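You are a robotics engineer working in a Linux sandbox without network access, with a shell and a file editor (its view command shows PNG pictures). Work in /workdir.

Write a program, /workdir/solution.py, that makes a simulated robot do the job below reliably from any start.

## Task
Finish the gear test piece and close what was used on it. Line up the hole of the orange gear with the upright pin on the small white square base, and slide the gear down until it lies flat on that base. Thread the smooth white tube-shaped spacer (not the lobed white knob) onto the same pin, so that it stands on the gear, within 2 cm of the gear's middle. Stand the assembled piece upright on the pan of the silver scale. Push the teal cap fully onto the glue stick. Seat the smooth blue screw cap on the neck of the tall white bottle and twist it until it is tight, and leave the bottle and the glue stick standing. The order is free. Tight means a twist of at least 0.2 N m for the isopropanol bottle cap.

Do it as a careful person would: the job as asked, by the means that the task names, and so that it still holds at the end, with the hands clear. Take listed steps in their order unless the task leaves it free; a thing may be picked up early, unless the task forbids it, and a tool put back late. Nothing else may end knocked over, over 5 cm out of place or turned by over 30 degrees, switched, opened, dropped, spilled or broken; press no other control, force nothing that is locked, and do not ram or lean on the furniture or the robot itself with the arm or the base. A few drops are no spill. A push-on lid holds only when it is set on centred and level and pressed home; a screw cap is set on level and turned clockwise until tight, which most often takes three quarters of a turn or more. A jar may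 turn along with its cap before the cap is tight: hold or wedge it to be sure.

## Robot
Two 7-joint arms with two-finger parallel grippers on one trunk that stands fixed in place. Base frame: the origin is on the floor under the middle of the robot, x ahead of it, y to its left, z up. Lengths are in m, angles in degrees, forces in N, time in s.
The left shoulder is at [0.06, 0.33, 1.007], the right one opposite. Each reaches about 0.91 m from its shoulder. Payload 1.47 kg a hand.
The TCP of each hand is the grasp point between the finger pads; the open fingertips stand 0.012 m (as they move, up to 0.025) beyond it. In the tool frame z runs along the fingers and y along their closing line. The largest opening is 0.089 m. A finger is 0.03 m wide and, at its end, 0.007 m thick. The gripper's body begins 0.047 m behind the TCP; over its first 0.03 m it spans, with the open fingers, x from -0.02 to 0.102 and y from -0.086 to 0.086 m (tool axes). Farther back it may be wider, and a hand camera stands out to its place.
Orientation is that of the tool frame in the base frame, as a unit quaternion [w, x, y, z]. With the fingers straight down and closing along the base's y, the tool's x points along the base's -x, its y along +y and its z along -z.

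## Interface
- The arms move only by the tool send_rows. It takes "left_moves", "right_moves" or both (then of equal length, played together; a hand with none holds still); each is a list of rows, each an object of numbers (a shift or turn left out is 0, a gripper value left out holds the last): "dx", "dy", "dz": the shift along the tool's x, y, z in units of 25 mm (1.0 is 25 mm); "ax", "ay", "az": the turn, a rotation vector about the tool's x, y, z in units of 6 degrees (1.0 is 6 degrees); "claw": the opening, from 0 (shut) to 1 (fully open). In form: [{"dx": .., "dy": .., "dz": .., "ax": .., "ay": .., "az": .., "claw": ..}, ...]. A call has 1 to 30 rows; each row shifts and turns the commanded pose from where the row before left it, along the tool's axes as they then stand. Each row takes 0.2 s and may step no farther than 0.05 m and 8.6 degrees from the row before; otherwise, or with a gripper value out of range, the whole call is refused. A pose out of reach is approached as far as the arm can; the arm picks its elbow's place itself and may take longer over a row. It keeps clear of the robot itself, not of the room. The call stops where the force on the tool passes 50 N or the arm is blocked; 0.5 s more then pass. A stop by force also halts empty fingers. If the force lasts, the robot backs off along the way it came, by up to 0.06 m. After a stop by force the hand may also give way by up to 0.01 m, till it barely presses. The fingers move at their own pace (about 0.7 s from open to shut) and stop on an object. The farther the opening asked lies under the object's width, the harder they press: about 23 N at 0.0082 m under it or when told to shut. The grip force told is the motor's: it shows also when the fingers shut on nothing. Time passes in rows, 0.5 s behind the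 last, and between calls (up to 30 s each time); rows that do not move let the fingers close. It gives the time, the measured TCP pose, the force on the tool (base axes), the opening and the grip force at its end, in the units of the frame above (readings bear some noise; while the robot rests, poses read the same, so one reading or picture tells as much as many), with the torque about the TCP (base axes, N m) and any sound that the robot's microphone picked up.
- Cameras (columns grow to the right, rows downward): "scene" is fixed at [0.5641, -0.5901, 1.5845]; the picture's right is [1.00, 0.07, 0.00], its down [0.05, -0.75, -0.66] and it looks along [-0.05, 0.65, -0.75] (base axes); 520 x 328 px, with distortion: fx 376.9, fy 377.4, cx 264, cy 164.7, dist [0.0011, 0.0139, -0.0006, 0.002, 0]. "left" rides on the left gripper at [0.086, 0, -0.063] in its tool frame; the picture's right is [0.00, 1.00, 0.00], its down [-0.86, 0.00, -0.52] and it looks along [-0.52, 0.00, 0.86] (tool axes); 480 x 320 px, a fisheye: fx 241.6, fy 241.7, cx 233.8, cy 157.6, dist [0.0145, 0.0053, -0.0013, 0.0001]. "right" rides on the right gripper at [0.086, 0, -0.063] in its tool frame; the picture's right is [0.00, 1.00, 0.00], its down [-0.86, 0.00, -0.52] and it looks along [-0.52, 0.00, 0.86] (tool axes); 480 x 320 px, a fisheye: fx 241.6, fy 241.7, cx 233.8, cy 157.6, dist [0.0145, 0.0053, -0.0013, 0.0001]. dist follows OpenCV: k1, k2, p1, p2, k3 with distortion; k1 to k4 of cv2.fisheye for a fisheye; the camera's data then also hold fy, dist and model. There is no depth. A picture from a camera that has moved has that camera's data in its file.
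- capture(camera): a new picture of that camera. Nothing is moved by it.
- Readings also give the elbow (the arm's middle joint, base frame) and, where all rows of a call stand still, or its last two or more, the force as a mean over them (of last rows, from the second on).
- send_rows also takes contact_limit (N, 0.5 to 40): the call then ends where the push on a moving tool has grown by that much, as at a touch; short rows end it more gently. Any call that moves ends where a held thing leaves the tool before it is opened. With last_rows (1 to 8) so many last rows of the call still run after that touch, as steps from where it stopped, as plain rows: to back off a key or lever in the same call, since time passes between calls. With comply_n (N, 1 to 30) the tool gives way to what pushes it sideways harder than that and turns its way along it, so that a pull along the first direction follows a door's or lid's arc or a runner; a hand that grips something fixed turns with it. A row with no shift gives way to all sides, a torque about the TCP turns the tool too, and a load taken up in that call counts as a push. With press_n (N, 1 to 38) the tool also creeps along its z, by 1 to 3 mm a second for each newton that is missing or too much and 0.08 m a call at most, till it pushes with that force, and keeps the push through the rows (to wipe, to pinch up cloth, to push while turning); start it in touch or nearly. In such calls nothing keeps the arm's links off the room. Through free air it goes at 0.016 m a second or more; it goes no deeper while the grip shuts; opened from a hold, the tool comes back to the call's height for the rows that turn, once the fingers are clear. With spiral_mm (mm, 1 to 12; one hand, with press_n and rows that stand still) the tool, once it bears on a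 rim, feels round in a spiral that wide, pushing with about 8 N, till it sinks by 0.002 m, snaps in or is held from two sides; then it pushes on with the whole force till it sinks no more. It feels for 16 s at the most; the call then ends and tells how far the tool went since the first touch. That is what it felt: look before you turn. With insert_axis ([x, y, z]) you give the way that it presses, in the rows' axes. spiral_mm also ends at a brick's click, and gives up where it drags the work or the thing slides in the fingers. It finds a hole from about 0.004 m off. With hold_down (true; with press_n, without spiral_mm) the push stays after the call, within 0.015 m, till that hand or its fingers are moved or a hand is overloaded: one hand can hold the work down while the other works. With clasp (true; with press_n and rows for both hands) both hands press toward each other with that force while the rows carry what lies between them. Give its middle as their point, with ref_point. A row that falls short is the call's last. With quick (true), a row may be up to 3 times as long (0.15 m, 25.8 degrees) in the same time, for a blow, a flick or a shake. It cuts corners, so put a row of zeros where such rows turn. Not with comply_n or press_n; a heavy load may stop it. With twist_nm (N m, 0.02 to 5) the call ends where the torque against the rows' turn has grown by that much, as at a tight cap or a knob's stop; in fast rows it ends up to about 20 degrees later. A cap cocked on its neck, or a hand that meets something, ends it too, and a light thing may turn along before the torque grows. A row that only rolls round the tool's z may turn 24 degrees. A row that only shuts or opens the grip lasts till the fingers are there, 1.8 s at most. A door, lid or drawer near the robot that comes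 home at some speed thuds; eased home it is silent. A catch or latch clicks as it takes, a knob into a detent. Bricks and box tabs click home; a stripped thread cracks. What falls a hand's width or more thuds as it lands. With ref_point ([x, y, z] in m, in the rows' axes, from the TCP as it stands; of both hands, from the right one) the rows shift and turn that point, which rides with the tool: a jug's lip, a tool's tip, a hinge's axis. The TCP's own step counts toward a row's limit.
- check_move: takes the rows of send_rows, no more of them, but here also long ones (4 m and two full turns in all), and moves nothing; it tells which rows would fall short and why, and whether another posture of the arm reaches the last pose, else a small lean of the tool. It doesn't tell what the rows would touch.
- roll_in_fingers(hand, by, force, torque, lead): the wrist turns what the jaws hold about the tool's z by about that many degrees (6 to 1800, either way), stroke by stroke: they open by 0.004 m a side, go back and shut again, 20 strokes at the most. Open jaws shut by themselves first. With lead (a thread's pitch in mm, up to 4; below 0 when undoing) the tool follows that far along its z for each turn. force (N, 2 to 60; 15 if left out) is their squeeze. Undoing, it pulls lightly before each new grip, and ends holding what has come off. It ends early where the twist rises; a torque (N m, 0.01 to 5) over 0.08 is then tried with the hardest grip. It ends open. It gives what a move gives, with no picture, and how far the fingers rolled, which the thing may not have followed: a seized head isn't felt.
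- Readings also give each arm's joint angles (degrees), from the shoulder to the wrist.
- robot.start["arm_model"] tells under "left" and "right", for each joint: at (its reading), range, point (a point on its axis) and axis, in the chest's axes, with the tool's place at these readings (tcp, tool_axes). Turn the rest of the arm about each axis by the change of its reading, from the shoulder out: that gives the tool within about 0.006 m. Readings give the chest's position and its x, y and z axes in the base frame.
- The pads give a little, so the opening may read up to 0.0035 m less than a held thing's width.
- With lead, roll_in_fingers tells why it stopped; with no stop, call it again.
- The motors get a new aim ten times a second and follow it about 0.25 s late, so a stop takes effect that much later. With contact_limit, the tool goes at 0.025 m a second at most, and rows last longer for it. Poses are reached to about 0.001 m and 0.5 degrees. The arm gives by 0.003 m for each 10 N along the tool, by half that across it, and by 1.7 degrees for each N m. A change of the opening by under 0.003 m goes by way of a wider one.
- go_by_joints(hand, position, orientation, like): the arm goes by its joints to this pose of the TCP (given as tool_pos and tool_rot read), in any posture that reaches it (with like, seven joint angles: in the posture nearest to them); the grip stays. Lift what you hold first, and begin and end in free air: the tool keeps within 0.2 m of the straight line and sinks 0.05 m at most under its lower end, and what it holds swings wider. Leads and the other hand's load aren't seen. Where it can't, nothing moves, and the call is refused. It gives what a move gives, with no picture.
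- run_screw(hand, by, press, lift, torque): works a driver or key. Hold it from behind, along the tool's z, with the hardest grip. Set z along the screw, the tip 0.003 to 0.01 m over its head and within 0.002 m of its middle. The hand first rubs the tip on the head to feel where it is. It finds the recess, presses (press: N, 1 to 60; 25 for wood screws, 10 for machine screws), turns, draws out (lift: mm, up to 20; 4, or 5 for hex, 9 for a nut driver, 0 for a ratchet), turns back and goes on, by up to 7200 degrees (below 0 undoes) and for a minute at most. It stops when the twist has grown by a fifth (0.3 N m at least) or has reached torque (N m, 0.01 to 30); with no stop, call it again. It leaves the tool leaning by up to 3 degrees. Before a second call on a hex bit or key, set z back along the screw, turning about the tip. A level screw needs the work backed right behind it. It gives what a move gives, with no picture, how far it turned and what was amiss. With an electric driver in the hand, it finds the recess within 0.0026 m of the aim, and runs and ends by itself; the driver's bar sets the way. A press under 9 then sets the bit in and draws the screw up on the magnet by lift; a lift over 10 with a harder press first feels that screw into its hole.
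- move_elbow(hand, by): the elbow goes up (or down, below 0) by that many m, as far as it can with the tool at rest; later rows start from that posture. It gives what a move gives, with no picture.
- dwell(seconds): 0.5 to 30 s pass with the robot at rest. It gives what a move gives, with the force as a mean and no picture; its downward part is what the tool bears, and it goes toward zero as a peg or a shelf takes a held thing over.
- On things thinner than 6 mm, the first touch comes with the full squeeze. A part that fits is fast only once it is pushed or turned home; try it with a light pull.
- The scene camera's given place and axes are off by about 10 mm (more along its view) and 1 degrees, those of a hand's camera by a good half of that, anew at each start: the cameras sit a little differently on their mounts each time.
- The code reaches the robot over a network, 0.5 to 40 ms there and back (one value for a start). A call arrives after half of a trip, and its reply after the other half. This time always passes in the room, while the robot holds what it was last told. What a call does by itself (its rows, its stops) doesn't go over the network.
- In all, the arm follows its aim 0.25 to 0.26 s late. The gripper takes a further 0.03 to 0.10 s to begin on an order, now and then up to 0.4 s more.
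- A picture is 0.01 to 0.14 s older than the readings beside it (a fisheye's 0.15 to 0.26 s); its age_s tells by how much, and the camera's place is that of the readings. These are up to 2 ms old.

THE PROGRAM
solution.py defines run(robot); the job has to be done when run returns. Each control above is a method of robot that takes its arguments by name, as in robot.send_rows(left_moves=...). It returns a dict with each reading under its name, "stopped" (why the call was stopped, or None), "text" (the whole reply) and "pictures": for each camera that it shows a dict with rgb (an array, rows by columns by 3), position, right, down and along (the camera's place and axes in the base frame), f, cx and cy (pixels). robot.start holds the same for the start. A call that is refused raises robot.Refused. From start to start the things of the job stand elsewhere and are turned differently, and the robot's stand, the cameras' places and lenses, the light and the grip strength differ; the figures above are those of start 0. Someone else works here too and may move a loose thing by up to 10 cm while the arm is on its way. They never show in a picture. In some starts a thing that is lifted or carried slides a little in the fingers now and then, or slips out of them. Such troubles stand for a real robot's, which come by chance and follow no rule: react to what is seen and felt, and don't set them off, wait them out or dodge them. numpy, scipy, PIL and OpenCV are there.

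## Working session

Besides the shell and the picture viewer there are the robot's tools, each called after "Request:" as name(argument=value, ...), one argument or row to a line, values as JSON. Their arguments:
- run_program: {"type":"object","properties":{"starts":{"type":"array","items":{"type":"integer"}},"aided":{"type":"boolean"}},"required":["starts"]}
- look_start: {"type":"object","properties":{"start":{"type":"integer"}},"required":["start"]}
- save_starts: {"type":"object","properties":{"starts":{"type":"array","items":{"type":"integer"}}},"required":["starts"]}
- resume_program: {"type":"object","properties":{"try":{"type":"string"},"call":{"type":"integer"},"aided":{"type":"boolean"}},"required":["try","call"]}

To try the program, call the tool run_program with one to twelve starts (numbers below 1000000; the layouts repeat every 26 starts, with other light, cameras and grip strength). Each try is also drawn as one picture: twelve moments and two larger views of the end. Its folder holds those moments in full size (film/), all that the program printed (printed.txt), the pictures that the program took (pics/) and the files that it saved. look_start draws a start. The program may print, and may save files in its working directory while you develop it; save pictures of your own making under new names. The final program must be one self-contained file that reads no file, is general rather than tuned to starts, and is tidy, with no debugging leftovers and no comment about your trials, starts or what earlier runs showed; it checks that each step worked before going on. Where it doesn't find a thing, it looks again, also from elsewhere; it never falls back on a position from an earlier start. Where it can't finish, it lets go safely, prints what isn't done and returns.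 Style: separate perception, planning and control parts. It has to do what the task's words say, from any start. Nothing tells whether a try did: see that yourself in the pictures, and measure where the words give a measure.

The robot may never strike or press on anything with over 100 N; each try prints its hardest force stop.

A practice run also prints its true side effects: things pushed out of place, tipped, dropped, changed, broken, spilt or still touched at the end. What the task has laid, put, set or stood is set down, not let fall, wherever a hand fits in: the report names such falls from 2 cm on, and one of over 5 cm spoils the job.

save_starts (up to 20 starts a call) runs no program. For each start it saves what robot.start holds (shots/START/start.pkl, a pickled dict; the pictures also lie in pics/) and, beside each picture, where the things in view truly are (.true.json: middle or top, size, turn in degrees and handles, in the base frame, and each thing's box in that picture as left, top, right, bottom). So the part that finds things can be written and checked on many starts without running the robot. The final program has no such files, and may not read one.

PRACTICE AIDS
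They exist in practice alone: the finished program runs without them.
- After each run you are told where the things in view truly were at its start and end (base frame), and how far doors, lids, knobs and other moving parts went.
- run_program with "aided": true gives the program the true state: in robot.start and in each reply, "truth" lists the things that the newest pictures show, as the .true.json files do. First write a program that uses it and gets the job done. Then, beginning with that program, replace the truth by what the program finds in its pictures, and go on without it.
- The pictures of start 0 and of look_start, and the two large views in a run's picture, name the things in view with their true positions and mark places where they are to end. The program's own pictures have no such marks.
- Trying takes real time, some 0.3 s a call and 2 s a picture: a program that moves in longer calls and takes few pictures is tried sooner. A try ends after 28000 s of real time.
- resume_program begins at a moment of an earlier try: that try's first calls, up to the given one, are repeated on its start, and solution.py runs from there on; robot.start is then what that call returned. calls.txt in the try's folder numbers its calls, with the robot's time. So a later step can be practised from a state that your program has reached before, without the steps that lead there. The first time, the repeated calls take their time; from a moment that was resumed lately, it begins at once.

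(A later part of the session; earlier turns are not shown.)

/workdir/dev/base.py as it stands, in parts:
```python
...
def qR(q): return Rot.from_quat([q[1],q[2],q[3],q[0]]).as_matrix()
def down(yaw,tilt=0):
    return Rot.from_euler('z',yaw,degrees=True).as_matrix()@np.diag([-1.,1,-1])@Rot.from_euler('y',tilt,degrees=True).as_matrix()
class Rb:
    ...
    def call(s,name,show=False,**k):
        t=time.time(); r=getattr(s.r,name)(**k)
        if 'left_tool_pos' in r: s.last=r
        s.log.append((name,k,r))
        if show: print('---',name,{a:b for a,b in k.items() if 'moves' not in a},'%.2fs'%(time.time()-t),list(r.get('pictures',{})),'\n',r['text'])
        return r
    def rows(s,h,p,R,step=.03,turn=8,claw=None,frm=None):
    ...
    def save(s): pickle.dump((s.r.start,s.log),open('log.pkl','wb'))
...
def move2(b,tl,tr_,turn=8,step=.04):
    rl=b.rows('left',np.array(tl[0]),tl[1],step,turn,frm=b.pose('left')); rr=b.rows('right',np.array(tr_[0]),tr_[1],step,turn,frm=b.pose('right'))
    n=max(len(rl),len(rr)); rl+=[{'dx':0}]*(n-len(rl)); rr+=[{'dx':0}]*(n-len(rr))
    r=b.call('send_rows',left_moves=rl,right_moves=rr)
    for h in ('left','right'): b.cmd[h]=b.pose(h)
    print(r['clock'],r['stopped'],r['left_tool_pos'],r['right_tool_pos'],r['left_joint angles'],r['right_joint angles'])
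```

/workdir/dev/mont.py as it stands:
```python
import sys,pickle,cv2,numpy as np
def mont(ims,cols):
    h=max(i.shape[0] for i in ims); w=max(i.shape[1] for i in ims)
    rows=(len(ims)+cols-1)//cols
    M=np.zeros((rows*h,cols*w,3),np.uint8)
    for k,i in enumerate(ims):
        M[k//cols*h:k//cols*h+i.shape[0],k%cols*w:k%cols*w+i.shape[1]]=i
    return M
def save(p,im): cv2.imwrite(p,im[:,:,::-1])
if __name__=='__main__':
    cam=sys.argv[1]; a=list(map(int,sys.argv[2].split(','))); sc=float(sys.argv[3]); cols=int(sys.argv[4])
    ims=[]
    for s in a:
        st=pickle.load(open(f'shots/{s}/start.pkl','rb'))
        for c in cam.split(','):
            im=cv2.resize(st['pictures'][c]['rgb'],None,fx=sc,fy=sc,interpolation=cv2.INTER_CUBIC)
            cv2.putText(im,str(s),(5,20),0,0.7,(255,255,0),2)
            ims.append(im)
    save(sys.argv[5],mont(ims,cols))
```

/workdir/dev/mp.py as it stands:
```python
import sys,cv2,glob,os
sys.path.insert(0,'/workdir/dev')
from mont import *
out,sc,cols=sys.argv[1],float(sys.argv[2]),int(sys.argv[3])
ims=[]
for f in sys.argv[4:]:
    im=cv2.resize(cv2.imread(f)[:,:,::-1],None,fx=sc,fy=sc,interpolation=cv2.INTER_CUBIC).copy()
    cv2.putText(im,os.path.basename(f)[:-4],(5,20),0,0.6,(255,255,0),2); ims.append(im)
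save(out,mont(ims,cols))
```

```bash
cd /workdir && python3 dev/mp.py view/a.png 1 4 $(ls runs/009_start5/pics/*.png | grep -v 000_ | head -12) && python3 -c "
import pickle,json
s,log=pickle.load(open('runs/009_start5/log.pkl','rb'))
for t in s['truth']: print({k:v for k,v in t.items()})
"; ls runs/009_start5/pics
```

```text
{'name': 'printed gear', 'centre': [0.357, -0.059, 0.768], 'size': [0.053, 0.05, 0.016], 'yaw': 46.0, 'tilt': 0, 'foot_top_z': [0.76, 0.776]}
{'name': 'test axle foot', 'top': [0.363, 0.187, 0.767], 'size': [0.06, 0.06], 'yaw': 150.0}
{'name': 'printed spacer', 'centre': [0.336, 0.017, 0.772], 'size': [0.03, 0.029, 0.025], 'yaw': 40.0, 'tilt': 0, 'foot_top_z': [0.76, 0.785]}
{'name': 'printed test axle', 'centre': [0.363, 0.187, 0.782], 'size': [0.06, 0.06, 0.045], 'yaw': 150.0, 'tilt': 0, 'foot_top_z': [0.76, 0.805]}
{'name': 'kitchen scale pan', 'top': [0.708, -0.1, 0.778], 'size': [0.146, 0.14], 'yaw': -90.0}
{'name': 'glue stick', 'centre': [0.443, 0.156, 0.803], 'size': [0.025, 0.025, 0.087], 'yaw': -55.0, 'tilt': 0, 'foot_top_z': [0.76, 0.847]}
{'name': 'isopropanol bottle', 'centre': [0.384, -0.254, 0.851], 'size': [0.07, 0.07, 0.183], 'yaw': -177.0, 'tilt': 0, 'foot_top_z': [0.76, 0.943]}
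{'name': 'isopropanol bottle cap', 'centre': [0.45, -0.2, 0.768], 'size': [0.034, 0.034, 0.016], 'yaw': -90.0, 'tilt': 0, 'foot_top_z': [0.76, 0.776]}
{'name': 'glue stick cap', 'centre': [0.4, 0.28, 0.774], 'size': [0.025, 0.025, 0.028], 'yaw': -90.0, 'tilt': 0, 'foot_top_z': [0.76, 0.788]}
{'name': 'kitchen scale tare button', 'centre': [0.604, -0.155, 0.779], 'handles': [[0.604, -0.155, 0.781]], 'moves': 'slides', 'axis': [0.0, 0.0, -1.0], 'now': -0.0, 'shut_open': [0.0, 0.002]}
{'name': 'printed knob', 'centre': [0.61, -0.23, 0.772], 'size': [0.038, 0.033, 0.025], 'yaw': 12.0, 'tilt': 0, 'foot_top_z': [0.76, 0.785]}
{'name': 'sponge', 'centre': [0.6, 0.19, 0.776], 'corners': [[0.634, 0.148, 0.763], [0.626, 0.237, 0.763], [0.566, 0.232, 0.777], [0.574, 0.143, 0.789]], 'top_z': 0.792}
000_left.json
000_left.png
000_right.json
000_right.png
000_scene.json
000_scene.png
002_left.json
002_left.png
003_right.json
003_right.png
005_left.json
005_left.png
006_right.json
006_right.png
009_left.json
009_left.png
010_right.json
010_right.png
012_left.json
012_left.png
013_right.json
013_right.png
015_left.json
015_left.png
016_right.json
016_right.png
019_left.json
019_left.png
020_right.json
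020_right.png
```

View /workdir/view/a.png

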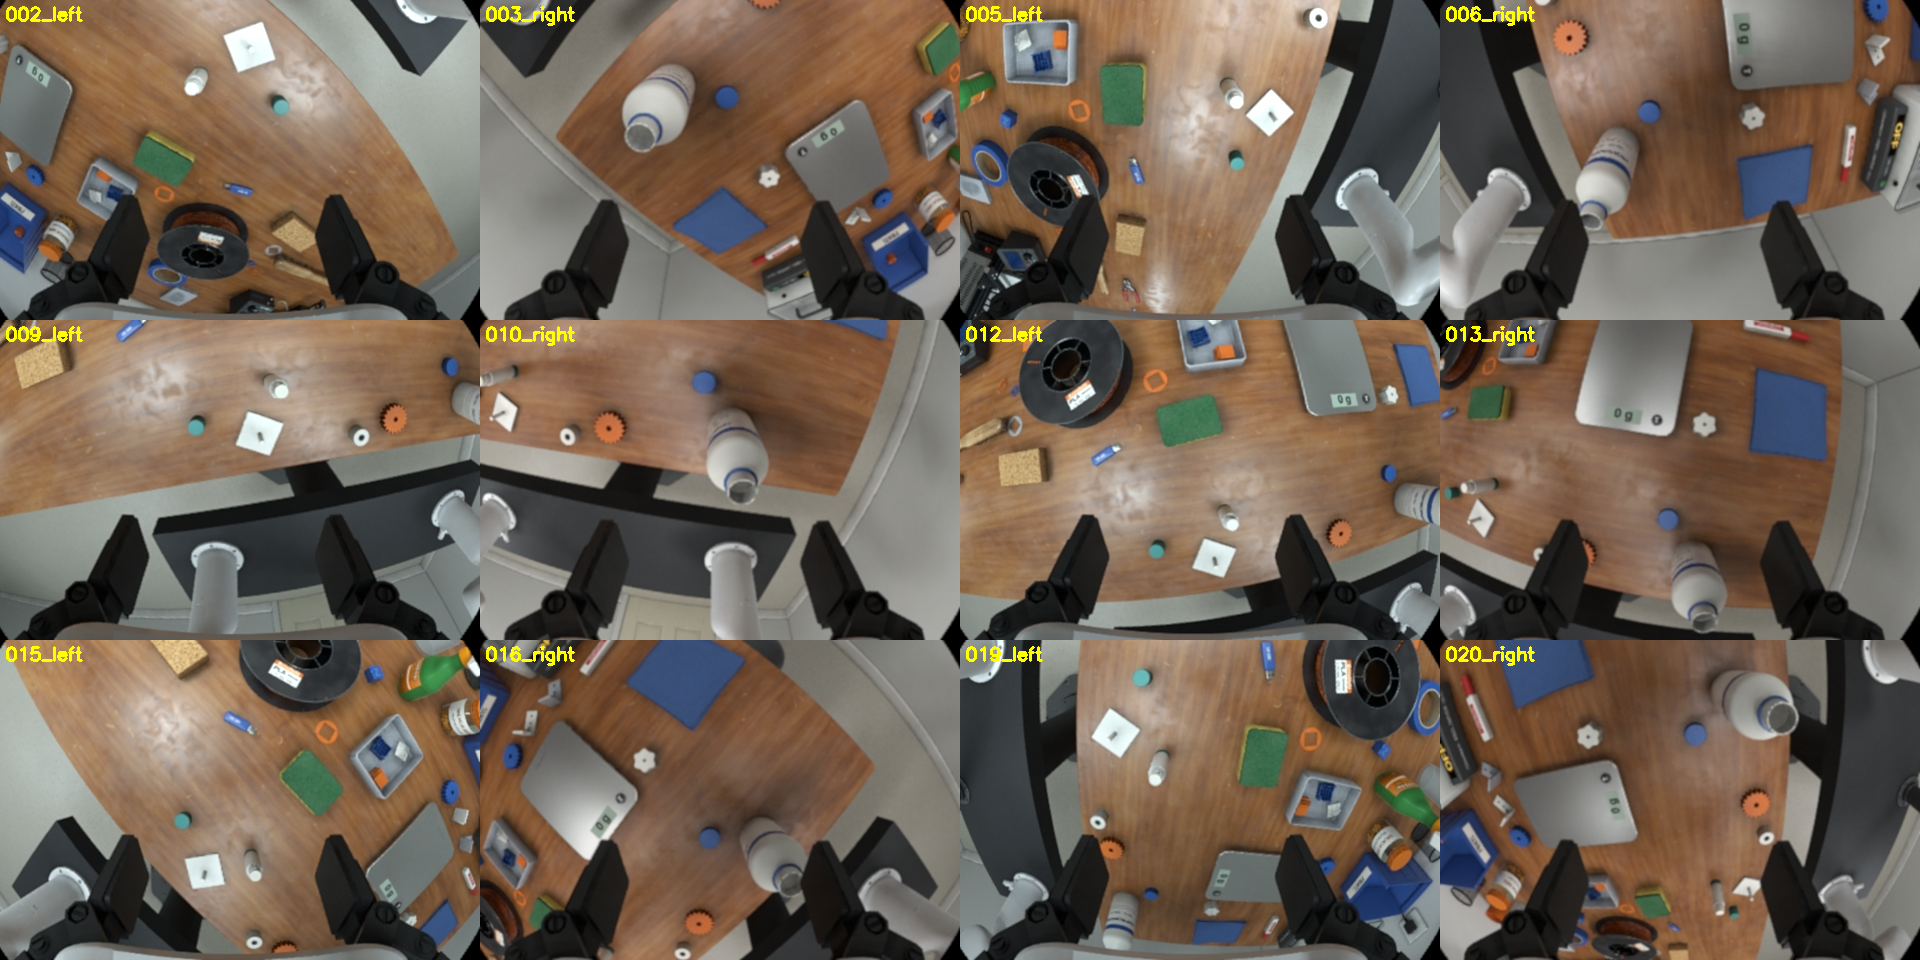

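```bash
cd /workdir && cat > dev/cal.py <<'EOF'
import sys,pickle,time; sys.path.insert(0,'/workdir/dev')
from base import *; from mont import *
import cv2
from scipy.optimize import least_squares
def unit(v): return v/np.linalg.norm(v,axis=-1,keepdims=True)
class View:
    def __init__(s,pic,hand,tool):
        s.pic=pic; s.hand=hand; s.tool=tool; s.rgb=pic['rgb']
        A=np.array([pic['right'],pic['down'],pic['along']]).T
        u,_,v=np.linalg.svd(A); s.R0=u@v; s.c0=np.array(pic['position']); s.R=s.R0; s.c=s.c0
        s.K=np.array([[pic['f'],0,pic['cx']],[0,pic['fy'],pic['cy']],[0,0,1]]); s.D=np.array(pic['dist'][:4],float)
    def correct(s,d): s.R=s.R0@Rot.from_rotvec(d[3:]).as_matrix(); s.c=s.c0+s.R0@d[:3]
    def proj(s,P):
        c=(P-s.c)@s.R; r=np.hypot(c[...,0],c[...,1]); th=np.arctan2(r,c[...,2]); k=s.D; t=th*th
        d=th*(1+t*(k[0]+t*(k[1]+t*(k[2]+t*k[3]))))/np.maximum(r,1e-9)
        return np.stack([s.K[0,0]*d*c[...,0]+s.K[0,2],s.K[1,1]*d*c[...,1]+s.K[1,2]],-1)
    def lrays(s,uv):
        m=(uv-s.K[:2,2])/[s.K[0,0],s.K[1,1]]; d=np.linalg.norm(m,axis=-1); th=d.copy(); k=s.D
        for _ in range(6):
            t=th*th; th=d/(1+t*(k[0]+t*(k[1]+t*(k[2]+t*k[3]))))
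        return np.concatenate([m*(np.sin(th)/np.maximum(d,1e-9))[...,None],np.cos(th)[...,None]],-1)
def load(run,n=99):
    s,log=pickle.load(open(f'/workdir/runs/{run}/log.pkl','rb'))
    V=[];last=s
    for h in('left','right'): V.append(View(s['pictures'][h],h,(np.array(s[h+'_tool_pos']),qR(s[h+'_tool_rot']))))
    for nme,k,r in log:
        if 'left_tool_pos' in r: last=r
        if nme=='capture' and k['camera']!='scene':
            h=k['camera']; V.append(View(r['pictures'][h],h,(np.array(last[h+'_tool_pos']),qR(last[h+'_tool_rot']))))
    return s,V[:n]
X0,X1,Y0,Y1,RES=.25,.95,-.5,.6,.00125
G=np.stack(np.meshgrid(np.arange(X0,X1,RES),np.arange(Y0,Y1,RES),indexing='ij'),-1)
def fmask(v):
    m=np.full(v.rgb.shape[:2],255,np.uint8)
    cv2.fillPoly(m,[np.array([[0,270],[80,215],[120,180],[165,195],[165,290],[305,290],[305,195],[345,180],[390,215],[480,270],[480,320],[0,320]])],0)
    yy,xx=np.mgrid[:320,:480]; m[np.hypot(xx-234,yy-158)>255]=0
    return m
def ortho(v,z):
    P=np.concatenate([G,np.full(G.shape[:2]+(1,),z)],-1); uv=v.proj(P).astype(np.float32)
    g=np.log(v.rgb.astype(np.float32).mean(2)+8)
    im=cv2.remap(g,uv[...,0],uv[...,1],cv2.INTER_CUBIC); m=cv2.remap(fmask(v),uv[...,0],uv[...,1],cv2.INTER_NEAREST)>0
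    m&=(v.c[2]-z)/np.linalg.norm(P-v.c,axis=-1)>.62
    hp=cv2.GaussianBlur(im,(0,0),1.2)-cv2.GaussianBlur(im,(0,0),6)
    hp/=np.sqrt(cv2.GaussianBlur(hp*hp,(0,0),10))+.004
    return np.clip(128+45*hp,0,255).astype(np.uint8),cv2.erode(m.astype(np.uint8),np.ones((25,25),np.uint8))
def match(V,z,lv):
    O=[ortho(v,z) for v in V]; out=[]
    for i in range(len(V)):
        pts=cv2.goodFeaturesToTrack(O[i][0],400,.05,14,mask=O[i][1],blockSize=15)
        if pts is None: continue
        for j in range(i+1,len(V)):
            p=pts[O[j][1][pts[:,0,1].astype(int),pts[:,0,0].astype(int)]>0]
            if len(p)<5: continue
            q,st,er=cv2.calcOpticalFlowPyrLK(O[i][0],O[j][0],p,None,winSize=(25,25),maxLevel=lv)
            ok=[]
            for a,b in zip(p[:,0],q[:,0]):
                A=cv2.getRectSubPix(O[i][0],(25,25),tuple(a)).astype(float); B=cv2.getRectSubPix(O[j][0],(25,25),tuple(b)).astype(float)
                A-=A.mean();B-=B.mean(); ok.append((A*B).sum()/np.sqrt((A*A).sum()*(B*B).sum()+1))
            ok=(np.array(ok)>.7)&(st[:,0]>0)
            if ok.sum()==0: continue
            W=lambda p:np.c_[X0+RES*p[:,1],Y0+RES*p[:,0],np.full(len(p),z)]
            out.append((i,j,unit(W(p[ok,0])-V[i].c)@V[i].R,unit(W(q[ok,0])-V[j].c)@V[j].R))
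    return out
def solve(V,M,x,fixz=None):
    def res(x,raw=False):
        for v in V: v.correct(x[:6] if v.hand=='left' else x[6:12])
        r=[]
        for i,j,a,b in M:
            a=a@V[i].R.T;b=b@V[j].R.T; z=x[12]
            d=(V[i].c+a*((z-V[i].c[2])/a[:,2:]))-(V[j].c+b*((z-V[j].c[2])/b[:,2:]))
            if V[i].hand!=V[j].hand: d=d+(1 if V[i].hand=='left' else -1)*np.r_[x[13:15],0]
            r.append(d[:,:2])
        r=np.concatenate(r)*1e3
        if raw: return r
        n=np.linalg.norm(r,axis=1,keepdims=True)/sc
        r=r/sc*np.sqrt(np.log1p(n*n)/np.maximum(n*n,1e-12))
        return np.r_[r.ravel(),x[:12]/np.tile([.005]*3+[.01]*3,2),x[13:15]/.002,0 if fixz is None else (x[12]-fixz)/1e-5]
    for sc in(4,1.5,.5):
        o=least_squares(res,x,x_scale=.001,max_nfev=15); x=o.x
    r=np.linalg.norm(res(x,True),axis=1)
    return x,r,np.sqrt(np.diag(np.linalg.inv(o.jac.T@o.jac)))
if __name__=='__main__':
  for run in sys.argv[1:]:
   for mode in('pic','tool'):
    s,V=load(run,14)
    if mode=='tool':
        ax=unit(np.array([-.515,0,.857])); Mr=np.array([[0,1,0],np.cross(ax,[0,1,0]),ax]).T
        for v in V: v.R0=v.tool[1]@Mr; v.c0=v.tool[0]+v.tool[1]@[.086,0,-.063]; v.correct(np.zeros(6))
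    x=np.zeros(15); x[12]=.76; t=time.time()
    for lv in(2,1):
        M=match(V,x[12],lv); x,r,sd=solve(V,M,x)
    print(run,mode,len(r),'med %.2f'%np.median(r),'L',x[:3]*1e3,np.degrees(x[3:6]),'R',x[6:9]*1e3,np.degrees(x[9:12]),'z %.4f'%x[12],x[13:]*1e3,'%.1fs'%(time.time()-t))
   print('  sd',sd*1e3)
EOF
python3 dev/cal.py 009_start0 009_start5 009_start7 009_start8
```

```text
009_start0 pic 5171 med 3.66 L [-3.3739 -1.735   6.7916] [ 0.1931 -0.0876  0.6024] R [-0.5699 -3.2386 -5.8085] [ 0.2501 -0.0244  0.1923] z 0.7640 [0.5897 1.8759] 4.8s
009_start0 tool 5228 med 3.30 L [-3.9754 -1.9644  7.1782] [0.0276 0.021  0.4227] R [-0.4659 -3.443  -5.8397] [ 0.1062 -0.0169  0.1228] z 0.7640 [0.9885 0.4471] 6.1s
  sd [0.1112 0.1145 0.0983 0.2387 0.2415 0.1926 0.075  0.1216 0.0952 0.2488 0.1462 0.1869 0.1496 0.0794 0.1334]
009_start5 pic 6275 med 3.37 L [  4.6127   6.2639 -13.2104] [-0.2622 -0.4121  0.4158] R [-2.4809  3.3149 -5.9689] [-0.2705  0.4254 -0.3597] z 0.7639 [-1.2789  0.779 ] 6.4s
009_start5 tool 6253 med 3.13 L [  3.9185   4.4851 -10.5242] [-0.3746 -0.2897  0.3563] R [-2.613  3.32  -5.944] [-0.3213  0.4891 -0.4388] z 0.7624 [-0.5308  1.7373] 6.2s
  sd [0.095  0.112  0.0952 0.2228 0.1892 0.1857 0.0775 0.1003 0.084  0.2066 0.1591 0.1626 0.1382 0.0677 0.1176]
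009_start7 pic 4697 med 2.45 L [ 0.7752 -4.0202  0.0555] [ 0.1763 -0.1147  0.6752] R [ 5.1558  2.7377 -6.8765] [-0.9074 -0.1262  0.4389] z 0.7617 [-0.0242  1.5403] 3.7s
009_start7 tool 4659 med 2.45 L [ 0.6203 -4.08    1.1677] [ 0.0382 -0.0934  0.5981] R [ 4.7756  1.856  -7.7362] [-1.1617 -0.111   0.3456] z 0.7631 [-0.7336 -1.5056] 3.7s
  sd [0.0813 0.0946 0.085  0.1946 0.1659 0.1654 0.0756 0.1027 0.0859 0.2006 0.1462 0.1585 0.127  0.0679 0.1063]
009_start8 pic 6339 med 3.12 L [  3.9435   9.8038 -14.9267] [-0.057  -0.6751 -0.1499] R [  1.8068   1.2229 -19.2189] [-0.5556  0.913  -0.4998] z 0.7718 [-1.2543  2.0439] 6.0s
009_start8 tool 6469 med 3.06 L [  4.0776   8.9209 -13.0414] [-0.1501 -0.673  -0.1502] R [  2.0296   1.119  -18.8035] [-0.6465  0.889  -0.4961] z 0.7703 [-2.1698  2.4399] 5.4s
  sd [0.0835 0.1008 0.0891 0.2077 0.166  0.1649 0.0751 0.1063 0.0869 0.2192 0.1389 0.1592 0.1368 0.0632 0.1145]
```

```bash
cd /workdir && cat > dev/cal2.py <<'EOF'
from cal import *
def solve2(V,M,x,per=False,lens=False):
    K0={id(v):v.K.copy() for v in V}
    def geo(x):
        for k,v in enumerate(V):
            d=(x[:6] if v.hand=='left' else x[6:12]).copy()
            if per: d+=x[23+6*k:29+6*k]
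            v.correct(d)
        r=[];Z=[]
        for i,j,a,b in M:
            def L(a,v):
                if not lens: return a
                l=x[15:19] if v.hand=='left' else x[19:23]
                th=np.arccos(a[:,2]); m=unit(a[:,:2])*(th*(1+l[0]+l[1]*th*th))[:,None]+l[2:]*0
                t=np.linalg.norm(m,axis=1); return np.c_[unit(m)*np.sin(t)[:,None],np.cos(t)]
            a=L(a,V[i])@V[i].R.T;b=L(b,V[j])@V[j].R.T
            off=np.zeros(3)
            if V[i].hand!=V[j].hand: off=(1 if V[i].hand=='left' else -1)*x[12:15]
            w=V[j].c-V[i].c-off; n=np.cross(a,b); s=np.linalg.norm(n,axis=1)
            r.append(n@w/np.maximum(s,.05)*1e3); t=(np.cross(w,b)*n).sum(1)/s**2; Z.append(np.where(s>.3,V[i].c[2]+t*a[:,2],np.nan))
        return r,Z
    def res(x):
        r=np.concatenate(geo(x)[0])/sc
        return np.r_[np.sign(r)*np.sqrt(np.log1p(r*r)),x[:12]/np.tile([.005]*3+[.01]*3,2),x[12:15]/.002,x[15:23]/.02,x[23:]/.002]
    for sc in(2,.5):
        o=least_squares(res,x,x_scale=.001,max_nfev=10); x=o.x
    return x,geo(x)
if __name__=='__main__':
  for run in sys.argv[1:]:
    s,V=load(run,14)
    x=np.zeros(15); x[12]=.76
    M=match(V,.76,2); x,r,sd=solve(V,M,x,.76); M=match(V,.76,2)
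    for per,lens in((0,0),(0,1),(1,1)):
        y=np.zeros(23+6*len(V)*per); y[:12]=x[:12]
        y,(r,Z)=solve2(V,M,y,per,lens); Z=np.concatenate(Z); Z=Z[np.isfinite(Z)]
        h,e=np.histogram(Z,np.arange(.74,.79,.001))
        print(run,per,lens,'med %.2f'%np.median(np.abs(np.concatenate(r))),'L',y[:3]*1e3,np.degrees(y[3:6]),'R',y[6:9]*1e3,np.degrees(y[9:12]),y[12:15]*1e3,y[15:23],'zmode',e[h.argmax()]+.0005)
        if per: print(np.c_[y[23:].reshape(-1,6)[:,:3]*1e3,np.degrees(y[23:].reshape(-1,6)[:,3:])].round(2)); print(h)
EOF
cd dev && python3 cal2.py 009_start5
```

```text
009_start5 0 0 med 1.17 L [  3.7988   8.1718 -17.4315] [-0.4819 -0.2931  0.3067] R [-2.6047  2.5712 -5.3748] [-0.3149  0.4053 -0.2407] [-0.8697  1.5264 -6.985 ] [0. 0. 0. 0. 0. 0. 0. 0.] zmode 0.7625
009_start5 0 1 med 1.09 L [  4.2964   5.6792 -27.9501] [-0.819  -0.3795  0.447 ] R [ -1.7855   1.2553 -13.1173] [-0.5358  0.2893 -0.2269] [-0.6577 -0.7351 -6.7066] [-0.0262  0.0133 -0.     -0.     -0.0217  0.0142  0.      0.    ] zmode 0.7635
009_start5 1 1 med 0.34 L [ 3.2142 11.8957 -6.5663] [-0.1628 -0.207   0.473 ] R [-1.7115  9.4099 -0.8565] [-0.166   0.1727 -0.4078] [ -0.3554 -21.3597   0.6607] [-0.0055  0.0031 -0.      0.     -0.0066  0.003  -0.     -0.    ] zmode 0.7865
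[[-1.62  0.71  6.32 -0.01  0.12 -0.35]
 [ 0.56  1.9   4.   -0.17  0.06  0.1 ]
 [-5.12 -1.84 -2.58  0.24 -0.08  0.34]
 [ 4.93 -3.25 -1.45 -0.05  0.1   0.02]
 [ 3.27 -0.56 -0.42  0.09 -0.12  0.21]
 [-3.17 -1.23  0.27 -0.07  0.07 -0.29]
 [ 4.71 -2.67 -2.76  0.25 -0.19  0.27]
 [-2.62 -2.86 -3.62  0.27 -0.07 -0.05]
 [ 1.75  0.88 -1.27 -0.75  0.06 -0.48]
 [-2.03 -0.5  -0.68 -0.15 -0.1   0.23]
 [ 0.81  2.83 -1.39  0.18  0.23  0.03]
 [-1.39  4.51  0.33  0.08 -0.11  0.09]
 [-3.37  2.54  1.04 -0.01 -0.02 -0.01]
 [ 3.52  2.89  1.02  0.1   0.04 -0.11]]
[   0    0    0    1    0    0    0    0    1    0    0    0    1    0    3    1    2    1    1    2    3    1    2    2    2    1    5    3    4    4    6    7    6    5    7    5    9    9   15
   14   28   27   23   43  107  322 1252  992  276  178]
```

```bash
cd /workdir && cat > dev/e6.py <<'EOF'
def run(robot):
    b=Rb(robot)
    try:
        for (x,y,z,yaw,tilt) in [(.42,.2,1.06,40,0),(.5,.16,1.06,100,0),(.42,.22,1.06,170,0),(.5,.2,1.06,170,28),(.48,.25,1.06,230,25),(.48,.22,1.06,280,0)]:
            move2(b,([x,y,z],down(yaw,tilt)),([x,-y,z],down(-yaw,tilt)))
            a=robot.capture(camera='left')['pictures']['left']
            b.call('dwell',seconds=1.0)
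            c=b.call('capture',camera='left')['pictures']['left']; b.call('capture',camera='right')
            import cv2
            f=cv2.calcOpticalFlowFarneback(a['rgb'][...,0],c['rgb'][...,0],None,.5,3,21,3,5,1.2,0)
            print('flow',np.median(f[20:180,100:380].reshape(-1,2),0),(np.array(a['position'])-c['position'])*1e3,a['age_s'])
    finally: b.save()
EOF
cat dev/base.py dev/e6.py | sed "s/^    print(r\['clock'\].*//" > solution.py
```

```text
(no output)
```

Request:
run_program(
  starts=[5,7],
  aided=true,
)

```text
start 5: the program ran to its end; ended at 21 s after 30 calls; force stops 0; side effects: none; picture: runs/010_start5/film.png
truly, at the start (base frame, m): printed gear middle [0.357, -0.059, 0.768], turned 46.0 degrees; test axle foot top [0.363, 0.187, 0.767], turned 150.0 degrees; printed spacer middle [0.336, 0.017, 0.772], turned 40.0 degrees; printed test axle middle [0.363, 0.187, 0.782], turned 150.0 degrees; kitchen scale pan top [0.708, -0.1, 0.778], turned -90.0 degrees; glue stick middle [0.443, 0.156, 0.803], turned -55.0 degrees; isopropanol bottle middle [0.384, -0.254, 0.851], turned -177.0 degrees; isopropanol bottle cap middle [0.45, -0.2, 0.768], turned -90.0 degrees; glue stick cap middle [0.4, 0.28, 0.774], turned -90.0 degrees; kitchen scale tare button middle [0.604, -0.155, 0.779], slid to -0.0 (shut 0.0, open 0.002); printed knob middle [0.61, -0.23, 0.772], turned 12.0 degrees; sponge middle [0.6, 0.19, 0.776]
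truly, at the end (base frame, m): printed gear middle [0.357, -0.059, 0.768], turned 46.0 degrees; test axle foot top [0.363, 0.187, 0.767], turned 150.0 degrees; printed spacer middle [0.336, 0.017, 0.772], turned 40.0 degrees; printed test axle middle [0.363, 0.187, 0.782], turned 150.0 degrees; kitchen scale pan top [0.708, -0.1, 0.778], turned -90.0 degrees; glue stick middle [0.443, 0.156, 0.803], turned -55.0 degrees; isopropanol bottle middle [0.384, -0.254, 0.851], turned -177.0 degrees; isopropanol bottle cap middle [0.45, -0.2, 0.768], turned -90.0 degrees; glue stick cap middle [0.4, 0.28, 0.774], turned -90.0 degrees; sponge middle [0.6, 0.19, 0.776]; kitchen scale tare button middle [0.604, -0.155, 0.779], slid to -0.0 (shut 0.0, open 0.002); printed knob middle [0.61, -0.23, 0.772], turned 12.0 degrees; usb stick middle [0.575, 0.34, 0.764], turned -70.0 degrees; peeled brim middle [0.685, 0.235, 0.76], turned -162.0 degrees; kitchen scale middle [0.69, -0.1, 0.769], turned -90.0 degrees; slipped failed print middle [0.71, 0.112, 0.774], turned -90.0 degrees
truly, parts that move: kitchen scale tare button slides from 0 (shut) to 2 (open) mm: -0 at the start, -0 to -0 on the way, -0 at the end
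flow [-0.3341 -0.5729] [-0.3 -0.2  0. ] 0.21
flow [0.5149 0.3456] [0.2 0.  0.3] 0.21
flow [ 0.3772 -0.8083] [-0.5  0.1 -0.1] 0.238
flow [-0.1698  0.4753] [ 0.   0.1 -0.1] 0.239
flow [ 2.2165 -0.342 ] [-0.2  0.3  0.1] 0.233
flow [ 0.013  -1.4363] [ 0.   0.4 -0.2] 0.227

start 7: the program ran to its end; ended at 21 s after 30 calls; force stops 0; side effects: none; picture: runs/010_start7/film.png
truly, at the start (base frame, m): printed gear middle [0.497, 0.416, 0.768], turned 60.0 degrees; test axle foot top [0.503, 0.179, 0.767], turned 168.0 degrees; printed spacer middle [0.601, 0.244, 0.772], turned -96.0 degrees; printed test axle middle [0.503, 0.179, 0.782], turned 168.0 degrees; kitchen scale pan top [0.808, -0.05, 0.778], turned -90.0 degrees; glue stick middle [0.416, 0.241, 0.803], turned 43.0 degrees; isopropanol bottle middle [0.519, -0.059, 0.851], turned 49.0 degrees; glue stick cap middle [0.5, 0.33, 0.774], turned -90.0 degrees; isopropanol bottle cap middle [0.55, -0.15, 0.768], turned -90.0 degrees
truly, at the end (base frame, m): printed gear middle [0.497, 0.416, 0.768], turned 60.0 degrees; test axle foot top [0.503, 0.179, 0.767], turned 168.0 degrees; printed spacer middle [0.601, 0.244, 0.772], turned -96.0 degrees; printed test axle middle [0.503, 0.179, 0.782], turned 168.0 degrees; kitchen scale pan top [0.808, -0.05, 0.778], turned -90.0 degrees; glue stick middle [0.416, 0.241, 0.803], turned 43.0 degrees; isopropanol bottle middle [0.519, -0.059, 0.851], turned 49.0 degrees; glue stick cap middle [0.5, 0.33, 0.774], turned -90.0 degrees; isopropanol bottle cap middle [0.55, -0.15, 0.768], turned -90.0 degrees; sponge middle [0.7, 0.24, 0.776]; printed knob middle [0.71, -0.18, 0.772], turned 12.0 degrees; kitchen scale tare button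 middle [0.704, -0.105, 0.779], slid to -0.0 (shut 0.0, open 0.002); usb stick middle [0.675, 0.39, 0.764], turned -70.0 degrees; cleaning cloth middle [0.765, -0.335, 0.763], its own corners [[0.684, -0.264, 0.761], [0.683, -0.27, 0.763], [0.687, -0.269, 0.764], [0.691, -0.266, 0.766]], 27% lying open; peeled brim middle [0.785, 0.285, 0.76], turned -162.0 degrees; slipped failed print middle [0.81, 0.162, 0.774], turned -90.0 degrees
truly, parts that move: kitchen scale tare button slides from 0 (shut) to 2 (open) mm: -0 at the start, -0 to -0 on the way, -0 at the end
flow [ 0.5631 -0.5039] [ 0.5 -0.4 -0.5] 0.212
flow [0.5366 0.0223] [-0.7 -0.6  0.4] 0.217
flow [-0.0533 -0.1197] [0.3 0.3 0.4] 0.215
flow [-0.2237  4.0714] [-0.1 -0.2 -0.4] 0.221
flow [1.4478 0.9173] [-0.2  0.1  0.1] 0.219
flow [ 0.0838 -0.588 ] [-0.1 -0.3  0.1] 0.193
```

```bash
cd /workdir/dev && python3 cal2.py 010_start5 && python3 cal.py 010_start5 010_start7
```

```text
010_start5 0 0 med 0.39 L [ 2.028   5.8728 -6.8073] [ 0.01   -0.059   0.1037] R [-0.2667  3.5253 -1.5355] [-0.0534  0.1956 -0.3282] [-1.4135 -1.1235  2.0247] [0. 0. 0. 0. 0. 0. 0. 0.] zmode 0.7595
010_start5 0 1 med 0.39 L [ 1.9932  5.658  -8.0316] [-0.0219 -0.0544  0.1044] R [-0.206   3.3107 -2.3078] [-0.0905  0.1885 -0.3318] [-1.4586 -1.3534  2.1079] [-0.0031  0.0016  0.      0.     -0.0024  0.002   0.      0.    ] zmode 0.7595
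010_start5 1 1 med 0.32 L [ 2.8936 12.0928 -6.4951] [-0.0217 -0.0788  0.2001] R [-1.317   9.7586 -0.1314] [-0.0802  0.1425 -0.2199] [ -0.2086 -20.9536   0.7727] [-0.0059  0.0027 -0.      0.     -0.0043  0.0017  0.     -0.    ] zmode 0.7855
[[-1.03  0.61  5.75 -0.03 -0.03  0.  ]
 [ 0.05  1.43  3.71 -0.12  0.09 -0.01]
 [-4.47 -1.23 -1.85  0.12 -0.03  0.01]
 [ 4.81 -2.62 -1.05 -0.06  0.06 -0.01]
 [ 2.62 -0.98 -0.97 -0.04  0.09  0.02]
 [-1.61 -1.04 -1.07  0.01 -0.11 -0.07]
 [ 3.2  -2.52 -2.2  -0.03  0.    0.01]
 [-3.38 -3.18 -1.94  0.   -0.07 -0.  ]
 [ 2.99  0.12 -1.78  0.06  0.04  0.02]
 [-2.71  0.33 -0.95  0.13 -0.03  0.06]
 [ 1.39  3.45 -1.08 -0.   -0.03  0.02]
 [-0.96  3.96 -0.05  0.03 -0.02  0.03]
 [-4.33  2.47  1.1  -0.08 -0.04 -0.07]
 [ 3.68  2.66  1.34  0.02  0.09  0.  ]]
[   0    1    0    1    1    0    1    0    1    2    2    0    1    0    3    1    1    0    0    2    3    2    0    0    2    4    3    5    6    0    6    4    5    1    4    4    8    7   13
   15   26   29   45  102  431 1270  878  272  119   83]
010_start5 pic 6181 med 1.19 L [ 2.1376  5.947  -7.4201] [-0.0044 -0.0627  0.0836] R [-0.3807  2.9388 -0.2578] [-0.063   0.2175 -0.3484] z 0.7594 [-1.3132 -1.086 ] 5.0s
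010_start5 tool 6210 med 1.24 L [ 2.5098  5.7192 -7.1933] [-0.1721 -0.0724  0.1085] R [-0.1492  4.3771 -2.2212] [-0.1202  0.1745 -0.3199] z 0.7612 [-0.085 -0.71 ] 4.9s
  sd [0.0526 0.0639 0.0534 0.1297 0.1007 0.0994 0.0536 0.0715 0.0539 0.1522 0.1078 0.1046 0.0893 0.0413 0.0803]
010_start7 pic 4612 med 0.83 L [-0.8403 -3.3896  2.7418] [ 0.2939 -0.0017  0.5673] R [ 5.9376  2.0038 -4.0694] [-0.9185 -0.191   0.4489] z 0.7605 [0.1362 0.545 ] 3.1s
010_start7 tool 4554 med 1.03 L [-0.5717 -4.093   3.1608] [ 0.1245 -0.0539  0.592 ] R [ 5.6912  2.1318 -5.3355] [-1.0756 -0.1721  0.455 ] z 0.7607 [ 0.3546 -0.7334] 3.4s
  sd [0.0604 0.066  0.0594 0.1369 0.1216 0.1149 0.0532 0.068  0.0564 0.1351 0.1058 0.1093 0.086  0.0473 0.076 ]
```

```bash
cd /workdir/dev && cat > col.py <<'EOF'
from cal import *
import json
names={'printed gear':(.776,[.011,.018],(255,128,0)),'printed spacer':(.785,[.010],(255,255,255)),'test axle foot':(.767,[.022],(200,200,200)),'isopropanol bottle cap':(.776,[.004,.01],(60,60,255)),'glue stick cap':(.788,[.002,.006],(0,255,200))}
im=np.zeros((800,1600,3),np.uint8)
def pt(c,col,k,r=2): cv2.circle(im,(int(k*800+400+c[0]*250),int(400-c[1]*250)),r,col,-1)
def chroma(c):
    l=np.log(np.asarray(c,float)+4); return np.stack([l[...,2]-l[...,0],l[...,1]-(l[...,0]+l[...,2])/2,l.mean(-1)],-1)
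W=[];rows={n:[] for n in names}
for s in range(40):
    st=pickle.load(open(f'../shots/{s}/start.pkl','rb'))
    for h in('left','right'):
        v=View(st['pictures'][h],h,None); T=json.load(open(f'../shots/{s}/pics/000_{h}.true.json')); T=T if isinstance(T,list) else T['things']
        P=np.stack(np.meshgrid(np.arange(.42,.6,.005),np.arange(-.25,.35,.005),[.76]),-1).reshape(-1,3); uv=v.proj(P).round().astype(int); ok=(uv>0).all(1)&(uv<[480,180]).all(1)
        w=np.median(chroma(v.rgb[uv[ok,1],uv[ok,0]]),0); W.append(w); pt(w,(160,100,50),0)
        for t in T:
            if t['name'] in names:
                z,rs,col=names[t['name']]; c=t.get('centre',t.get('top')); a=np.arange(12)/12*2*np.pi
                P=np.concatenate([np.c_[c[0]+r*np.cos(a),c[1]+r*np.sin(a),0*a+z] for r in rs]); uv=v.proj(P).round().astype(int)
                if not((uv>5).all() and (uv<[475,185]).all()): continue
                q=chroma(v.rgb[uv[:,1],uv[:,0]]); q=q[np.argsort(np.linalg.norm(q[:,:2]-w[:2],axis=1))[-len(q)//3]]
                pt(q,col,0); pt(q-w,col,1); rows[t['name']].append(q-w)
W=np.array(W); print('wood',np.percentile(W,[0,10,50,90,100],axis=0).T)
for n in rows: print(n,len(rows[n]),np.percentile(rows[n],[10,50,90],axis=0).T.round(2).tolist())
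for k in(0,1): cv2.line(im,(k*800,400),(k*800+800,400),(80,80,80)); cv2.line(im,(k*800+400,0),(k*800+400,800),(80,80,80))
save('../view/a.png',im[200:600])
EOF
python3 col.py; cd ..; python3 - <<'EOF'
import json,numpy as np
R={}
for s in range(26):
    T={}
    for c in('scene','left','right'):
        t=json.load(open(f'shots/{s}/pics/000_{c}.true.json')); t=t if isinstance(t,list) else t['things']
        for x in t: T[x['name']]=x
    if 'kitchen scale pan' not in T: print('no pan',s); continue
    p=np.array(T['kitchen scale pan']['top'][:2])
    for n,x in T.items():
        c=x.get('centre',x.get('top')); R.setdefault(n,[]).append((*(np.array(c[:2])-p),x.get('foot_top_z',[0,x.get('top_z',0)])[1],*x.get('size',[0,0])[:2]))
for n,a in R.items():
    a=np.array(a); print(n,len(a),a.min(0).round(3).tolist(),a.max(0)[:2].round(3).tolist())
EOF
```

```text
wood [[-0.9585 -0.9163 -0.7916 -0.71   -0.6286]
 [-0.0194 -0.0063  0.0079  0.0332  0.0416]
 [ 4.3336  4.4777  4.6131  4.8137  5.1032]]
printed gear 74 [[-0.6, -0.44, -0.12], [-0.05, 0.01, 0.07], [0.05, 0.18, 0.35]]
printed spacer 71 [[0.69, 0.74, 0.78], [-0.01, 0.01, 0.01], [0.24, 0.74, 0.88]]
test axle foot 63 [[0.71, 0.75, 0.79], [-0.0, 0.01, 0.02], [0.71, 0.8, 0.88]]
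isopropanol bottle cap 74 [[1.44, 1.82, 1.89], [-0.08, -0.02, -0.0], [-0.19, -0.09, -0.04]]
glue stick cap 78 [[0.58, 1.42, 1.55], [0.07, 0.34, 0.4], [0.06, 0.15, 0.22]]
printed gear 26 [-0.397, 0.041, 0.776, 0.053, 0.05] [-0.192, 0.488]
test axle foot 26 [-0.364, -0.014, 0.0, 0.06, 0.06] [-0.168, 0.437]
printed spacer 26 [-0.389, -0.104, 0.785, 0.03, 0.029] [-0.164, 0.321]
printed test axle 26 [-0.364, -0.014, 0.805, 0.06, 0.06] [-0.168, 0.437]
kitchen scale pan 26 [0.0, 0.0, 0.0, 0.146, 0.14] [0.0, 0.0]
glue stick 26 [-0.402, 0.124, 0.847, 0.025, 0.025] [-0.182, 0.587]
isopropanol bottle 26 [-0.388, -0.242, 0.943, 0.07, 0.07] [-0.171, 0.174]
glue stick cap 26 [-0.308, 0.38, 0.788, 0.025, 0.025] [-0.308, 0.38]
isopropanol bottle cap 25 [-0.258, -0.1, 0.776, 0.034, 0.034] [-0.258, -0.1]
kitchen scale tare button 13 [-0.104, -0.055, 0.0, 0.0, 0.0] [-0.104, -0.055]
printed knob 9 [-0.098, -0.13, 0.785, 0.038, 0.033] [-0.098, -0.13]
sponge 7 [-0.108, 0.29, 0.792, 0.0, 0.0] [-0.108, 0.29]
usb stick 4 [-0.133, 0.44, 0.769, 0.058, 0.018] [-0.133, 0.44]
sanding block 1 [-0.123, 0.62, 0.79, 0.11, 0.062] [-0.123, 0.62]
peeled brim 1 [-0.023, 0.335, 0.761, 0.038, 0.038] [-0.023, 0.335]
part-used orange filament spool 1 [0.022, 0.47, 0.825, 0.2, 0.2] [0.022, 0.47]
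```

View /workdir/view/a.png

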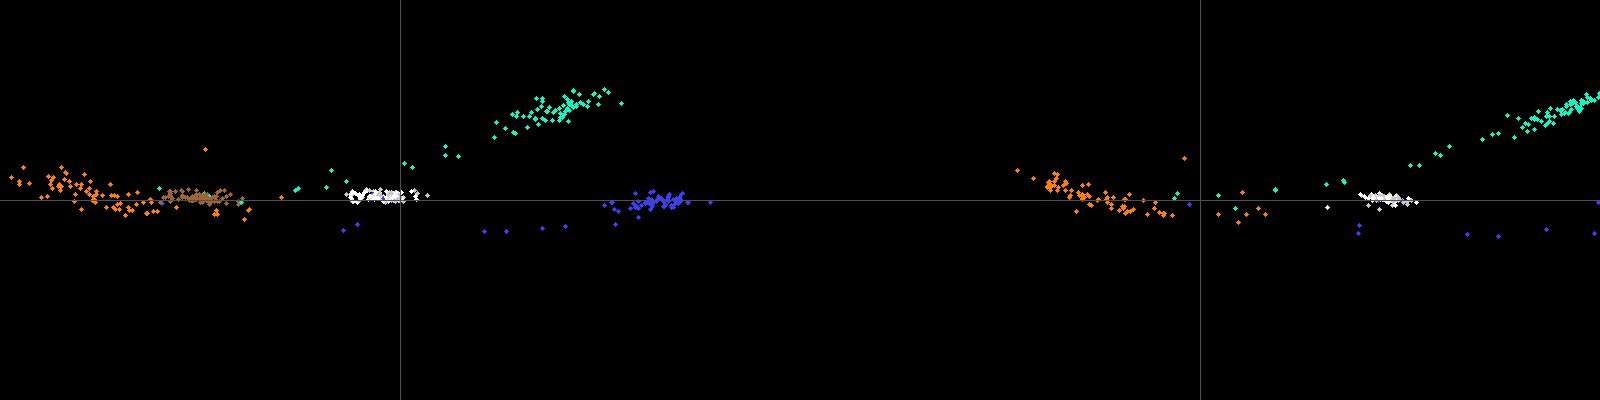

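```bash
cd /workdir/dev && cat > mount.py <<'EOF'
from cal import *
for run in ['010_start5','010_start7','009_start0','009_start8','006_start0']:
    s,V=load(run)
    for h in('left','right'):
        W=[v for v in V if v.hand==h]
        if len(W)<4: continue
        A=np.concatenate([np.c_[np.eye(3),v.tool[1]] for v in W]); b=np.concatenate([v.c0-v.tool[0] for v in W])
        x=np.linalg.lstsq(A,b,rcond=1e-3)[0]
        ax=np.array([-np.sin(.54),0,np.cos(.54)]); Mr=np.array([[0,1,0],np.cross(ax,[0,1,0]),ax]).T
        b2=np.concatenate([Rot.from_matrix(v.R0@(v.tool[1]@Mr).T).as_rotvec() for v in W]); y=np.linalg.lstsq(A,b2,rcond=1e-3)[0]
        print(run,h,x*1e3,'rms %.2f'%(np.std(A@x-b)*1e3),np.degrees(y),'rms %.3f'%np.degrees(np.std(A@y-b2)))
M=[]
for s in range(40):
    st=pickle.load(open(f'../shots/{s}/start.pkl','rb'))
    for h in('left','right'):
        R=qR(st[h+'_tool_rot']); pic=st['pictures'][h]; a=R.T@pic['along']
        M.append([*(R.T@(np.array(pic['position'])-st[h+'_tool_pos'])*1e3),np.degrees(np.arctan2(-a[0],a[2]))])
print(np.mean(M,0),np.std(M,0))
EOF
python3 mount.py; cd ..; cat runs/004_start0/calls.txt | head -5; ls runs/004_start0/pics/*.png | wc -l; python3 dev/mp.py view/a.png 1 4 $(ls runs/006_start0/pics/*.png | grep -v 000_ | awk 'NR%3==1' | head -12)
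```

```text
010_start5 left [  0.0875   1.5814  -0.8543  86.1783  -0.1194 -63.0111] rms 0.16 [ 0.0987 -0.0145  0.1044 -0.0259 -0.1875 -0.0081] rms 0.038
010_start5 right [ -0.6095   0.1362   0.2488  86.2905  -0.2063 -63.6758] rms 0.12 [ 0.1264 -0.0263  0.1016  0.0026 -0.1915 -0.023 ] rms 0.041
010_start7 left [  0.9814  -0.9824  -0.4998  86.0977  -0.1446 -62.7122] rms 0.11 [ 0.0116 -0.036   0.0926 -0.033  -0.1916  0.1266] rms 0.048
010_start7 right [  0.517    0.2283  -0.0094  86.3253   0.0291 -63.8634] rms 0.15 [ 0.0513 -0.0221 -0.1658  0.0238 -0.1983 -0.134 ] rms 0.040
009_start0 left [  0.8365  -0.4851  -0.1033  86.18    -0.0281 -62.595 ] rms 0.12 [-0.0907 -0.0218 -0.063   0.007  -0.2287 -0.0771] rms 0.028
009_start0 right [  0.4308   0.2013   0.7133  86.1712  -0.1269 -62.9229] rms 0.12 [-0.0742  0.021   0.0267 -0.0138 -0.2194 -0.036 ] rms 0.041
009_start8 left [ -1.1493   0.0019  -0.6535  86.1134  -0.097  -62.9723] rms 0.17 [-0.0374  0.0227  0.0795 -0.003  -0.1943 -0.0006] rms 0.040
009_start8 right [ -0.136   -0.5684   0.138   86.1909  -0.0078 -63.7525] rms 0.15 [ 0.0311 -0.0095 -0.1011  0.0285 -0.1825 -0.1457] rms 0.033
006_start0 left [  0.8934  -0.5033  -0.7329  86.1957   0.0019 -63.1972] rms 0.17 [-0.0797 -0.004  -2.6387 -0.0159 -0.2051 -2.6687] rms 0.034
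006_start0 right [  0.3155   0.2696  -2.3045  86.1967   0.0197 -65.8704] rms 0.13 [-0.0405 -0.0084  9.7356  0.0311 -0.2007  9.7219] rms 0.032
[ 86.315    0.025  -63.0037  31.134 ] [0.6673 0.6842 0.8985 0.0568]
1 0.0 s capture
2 1.4 s send_rows
3 1.4 s capture
4 2.9 s dwell
5 2.9 s capture
21
```

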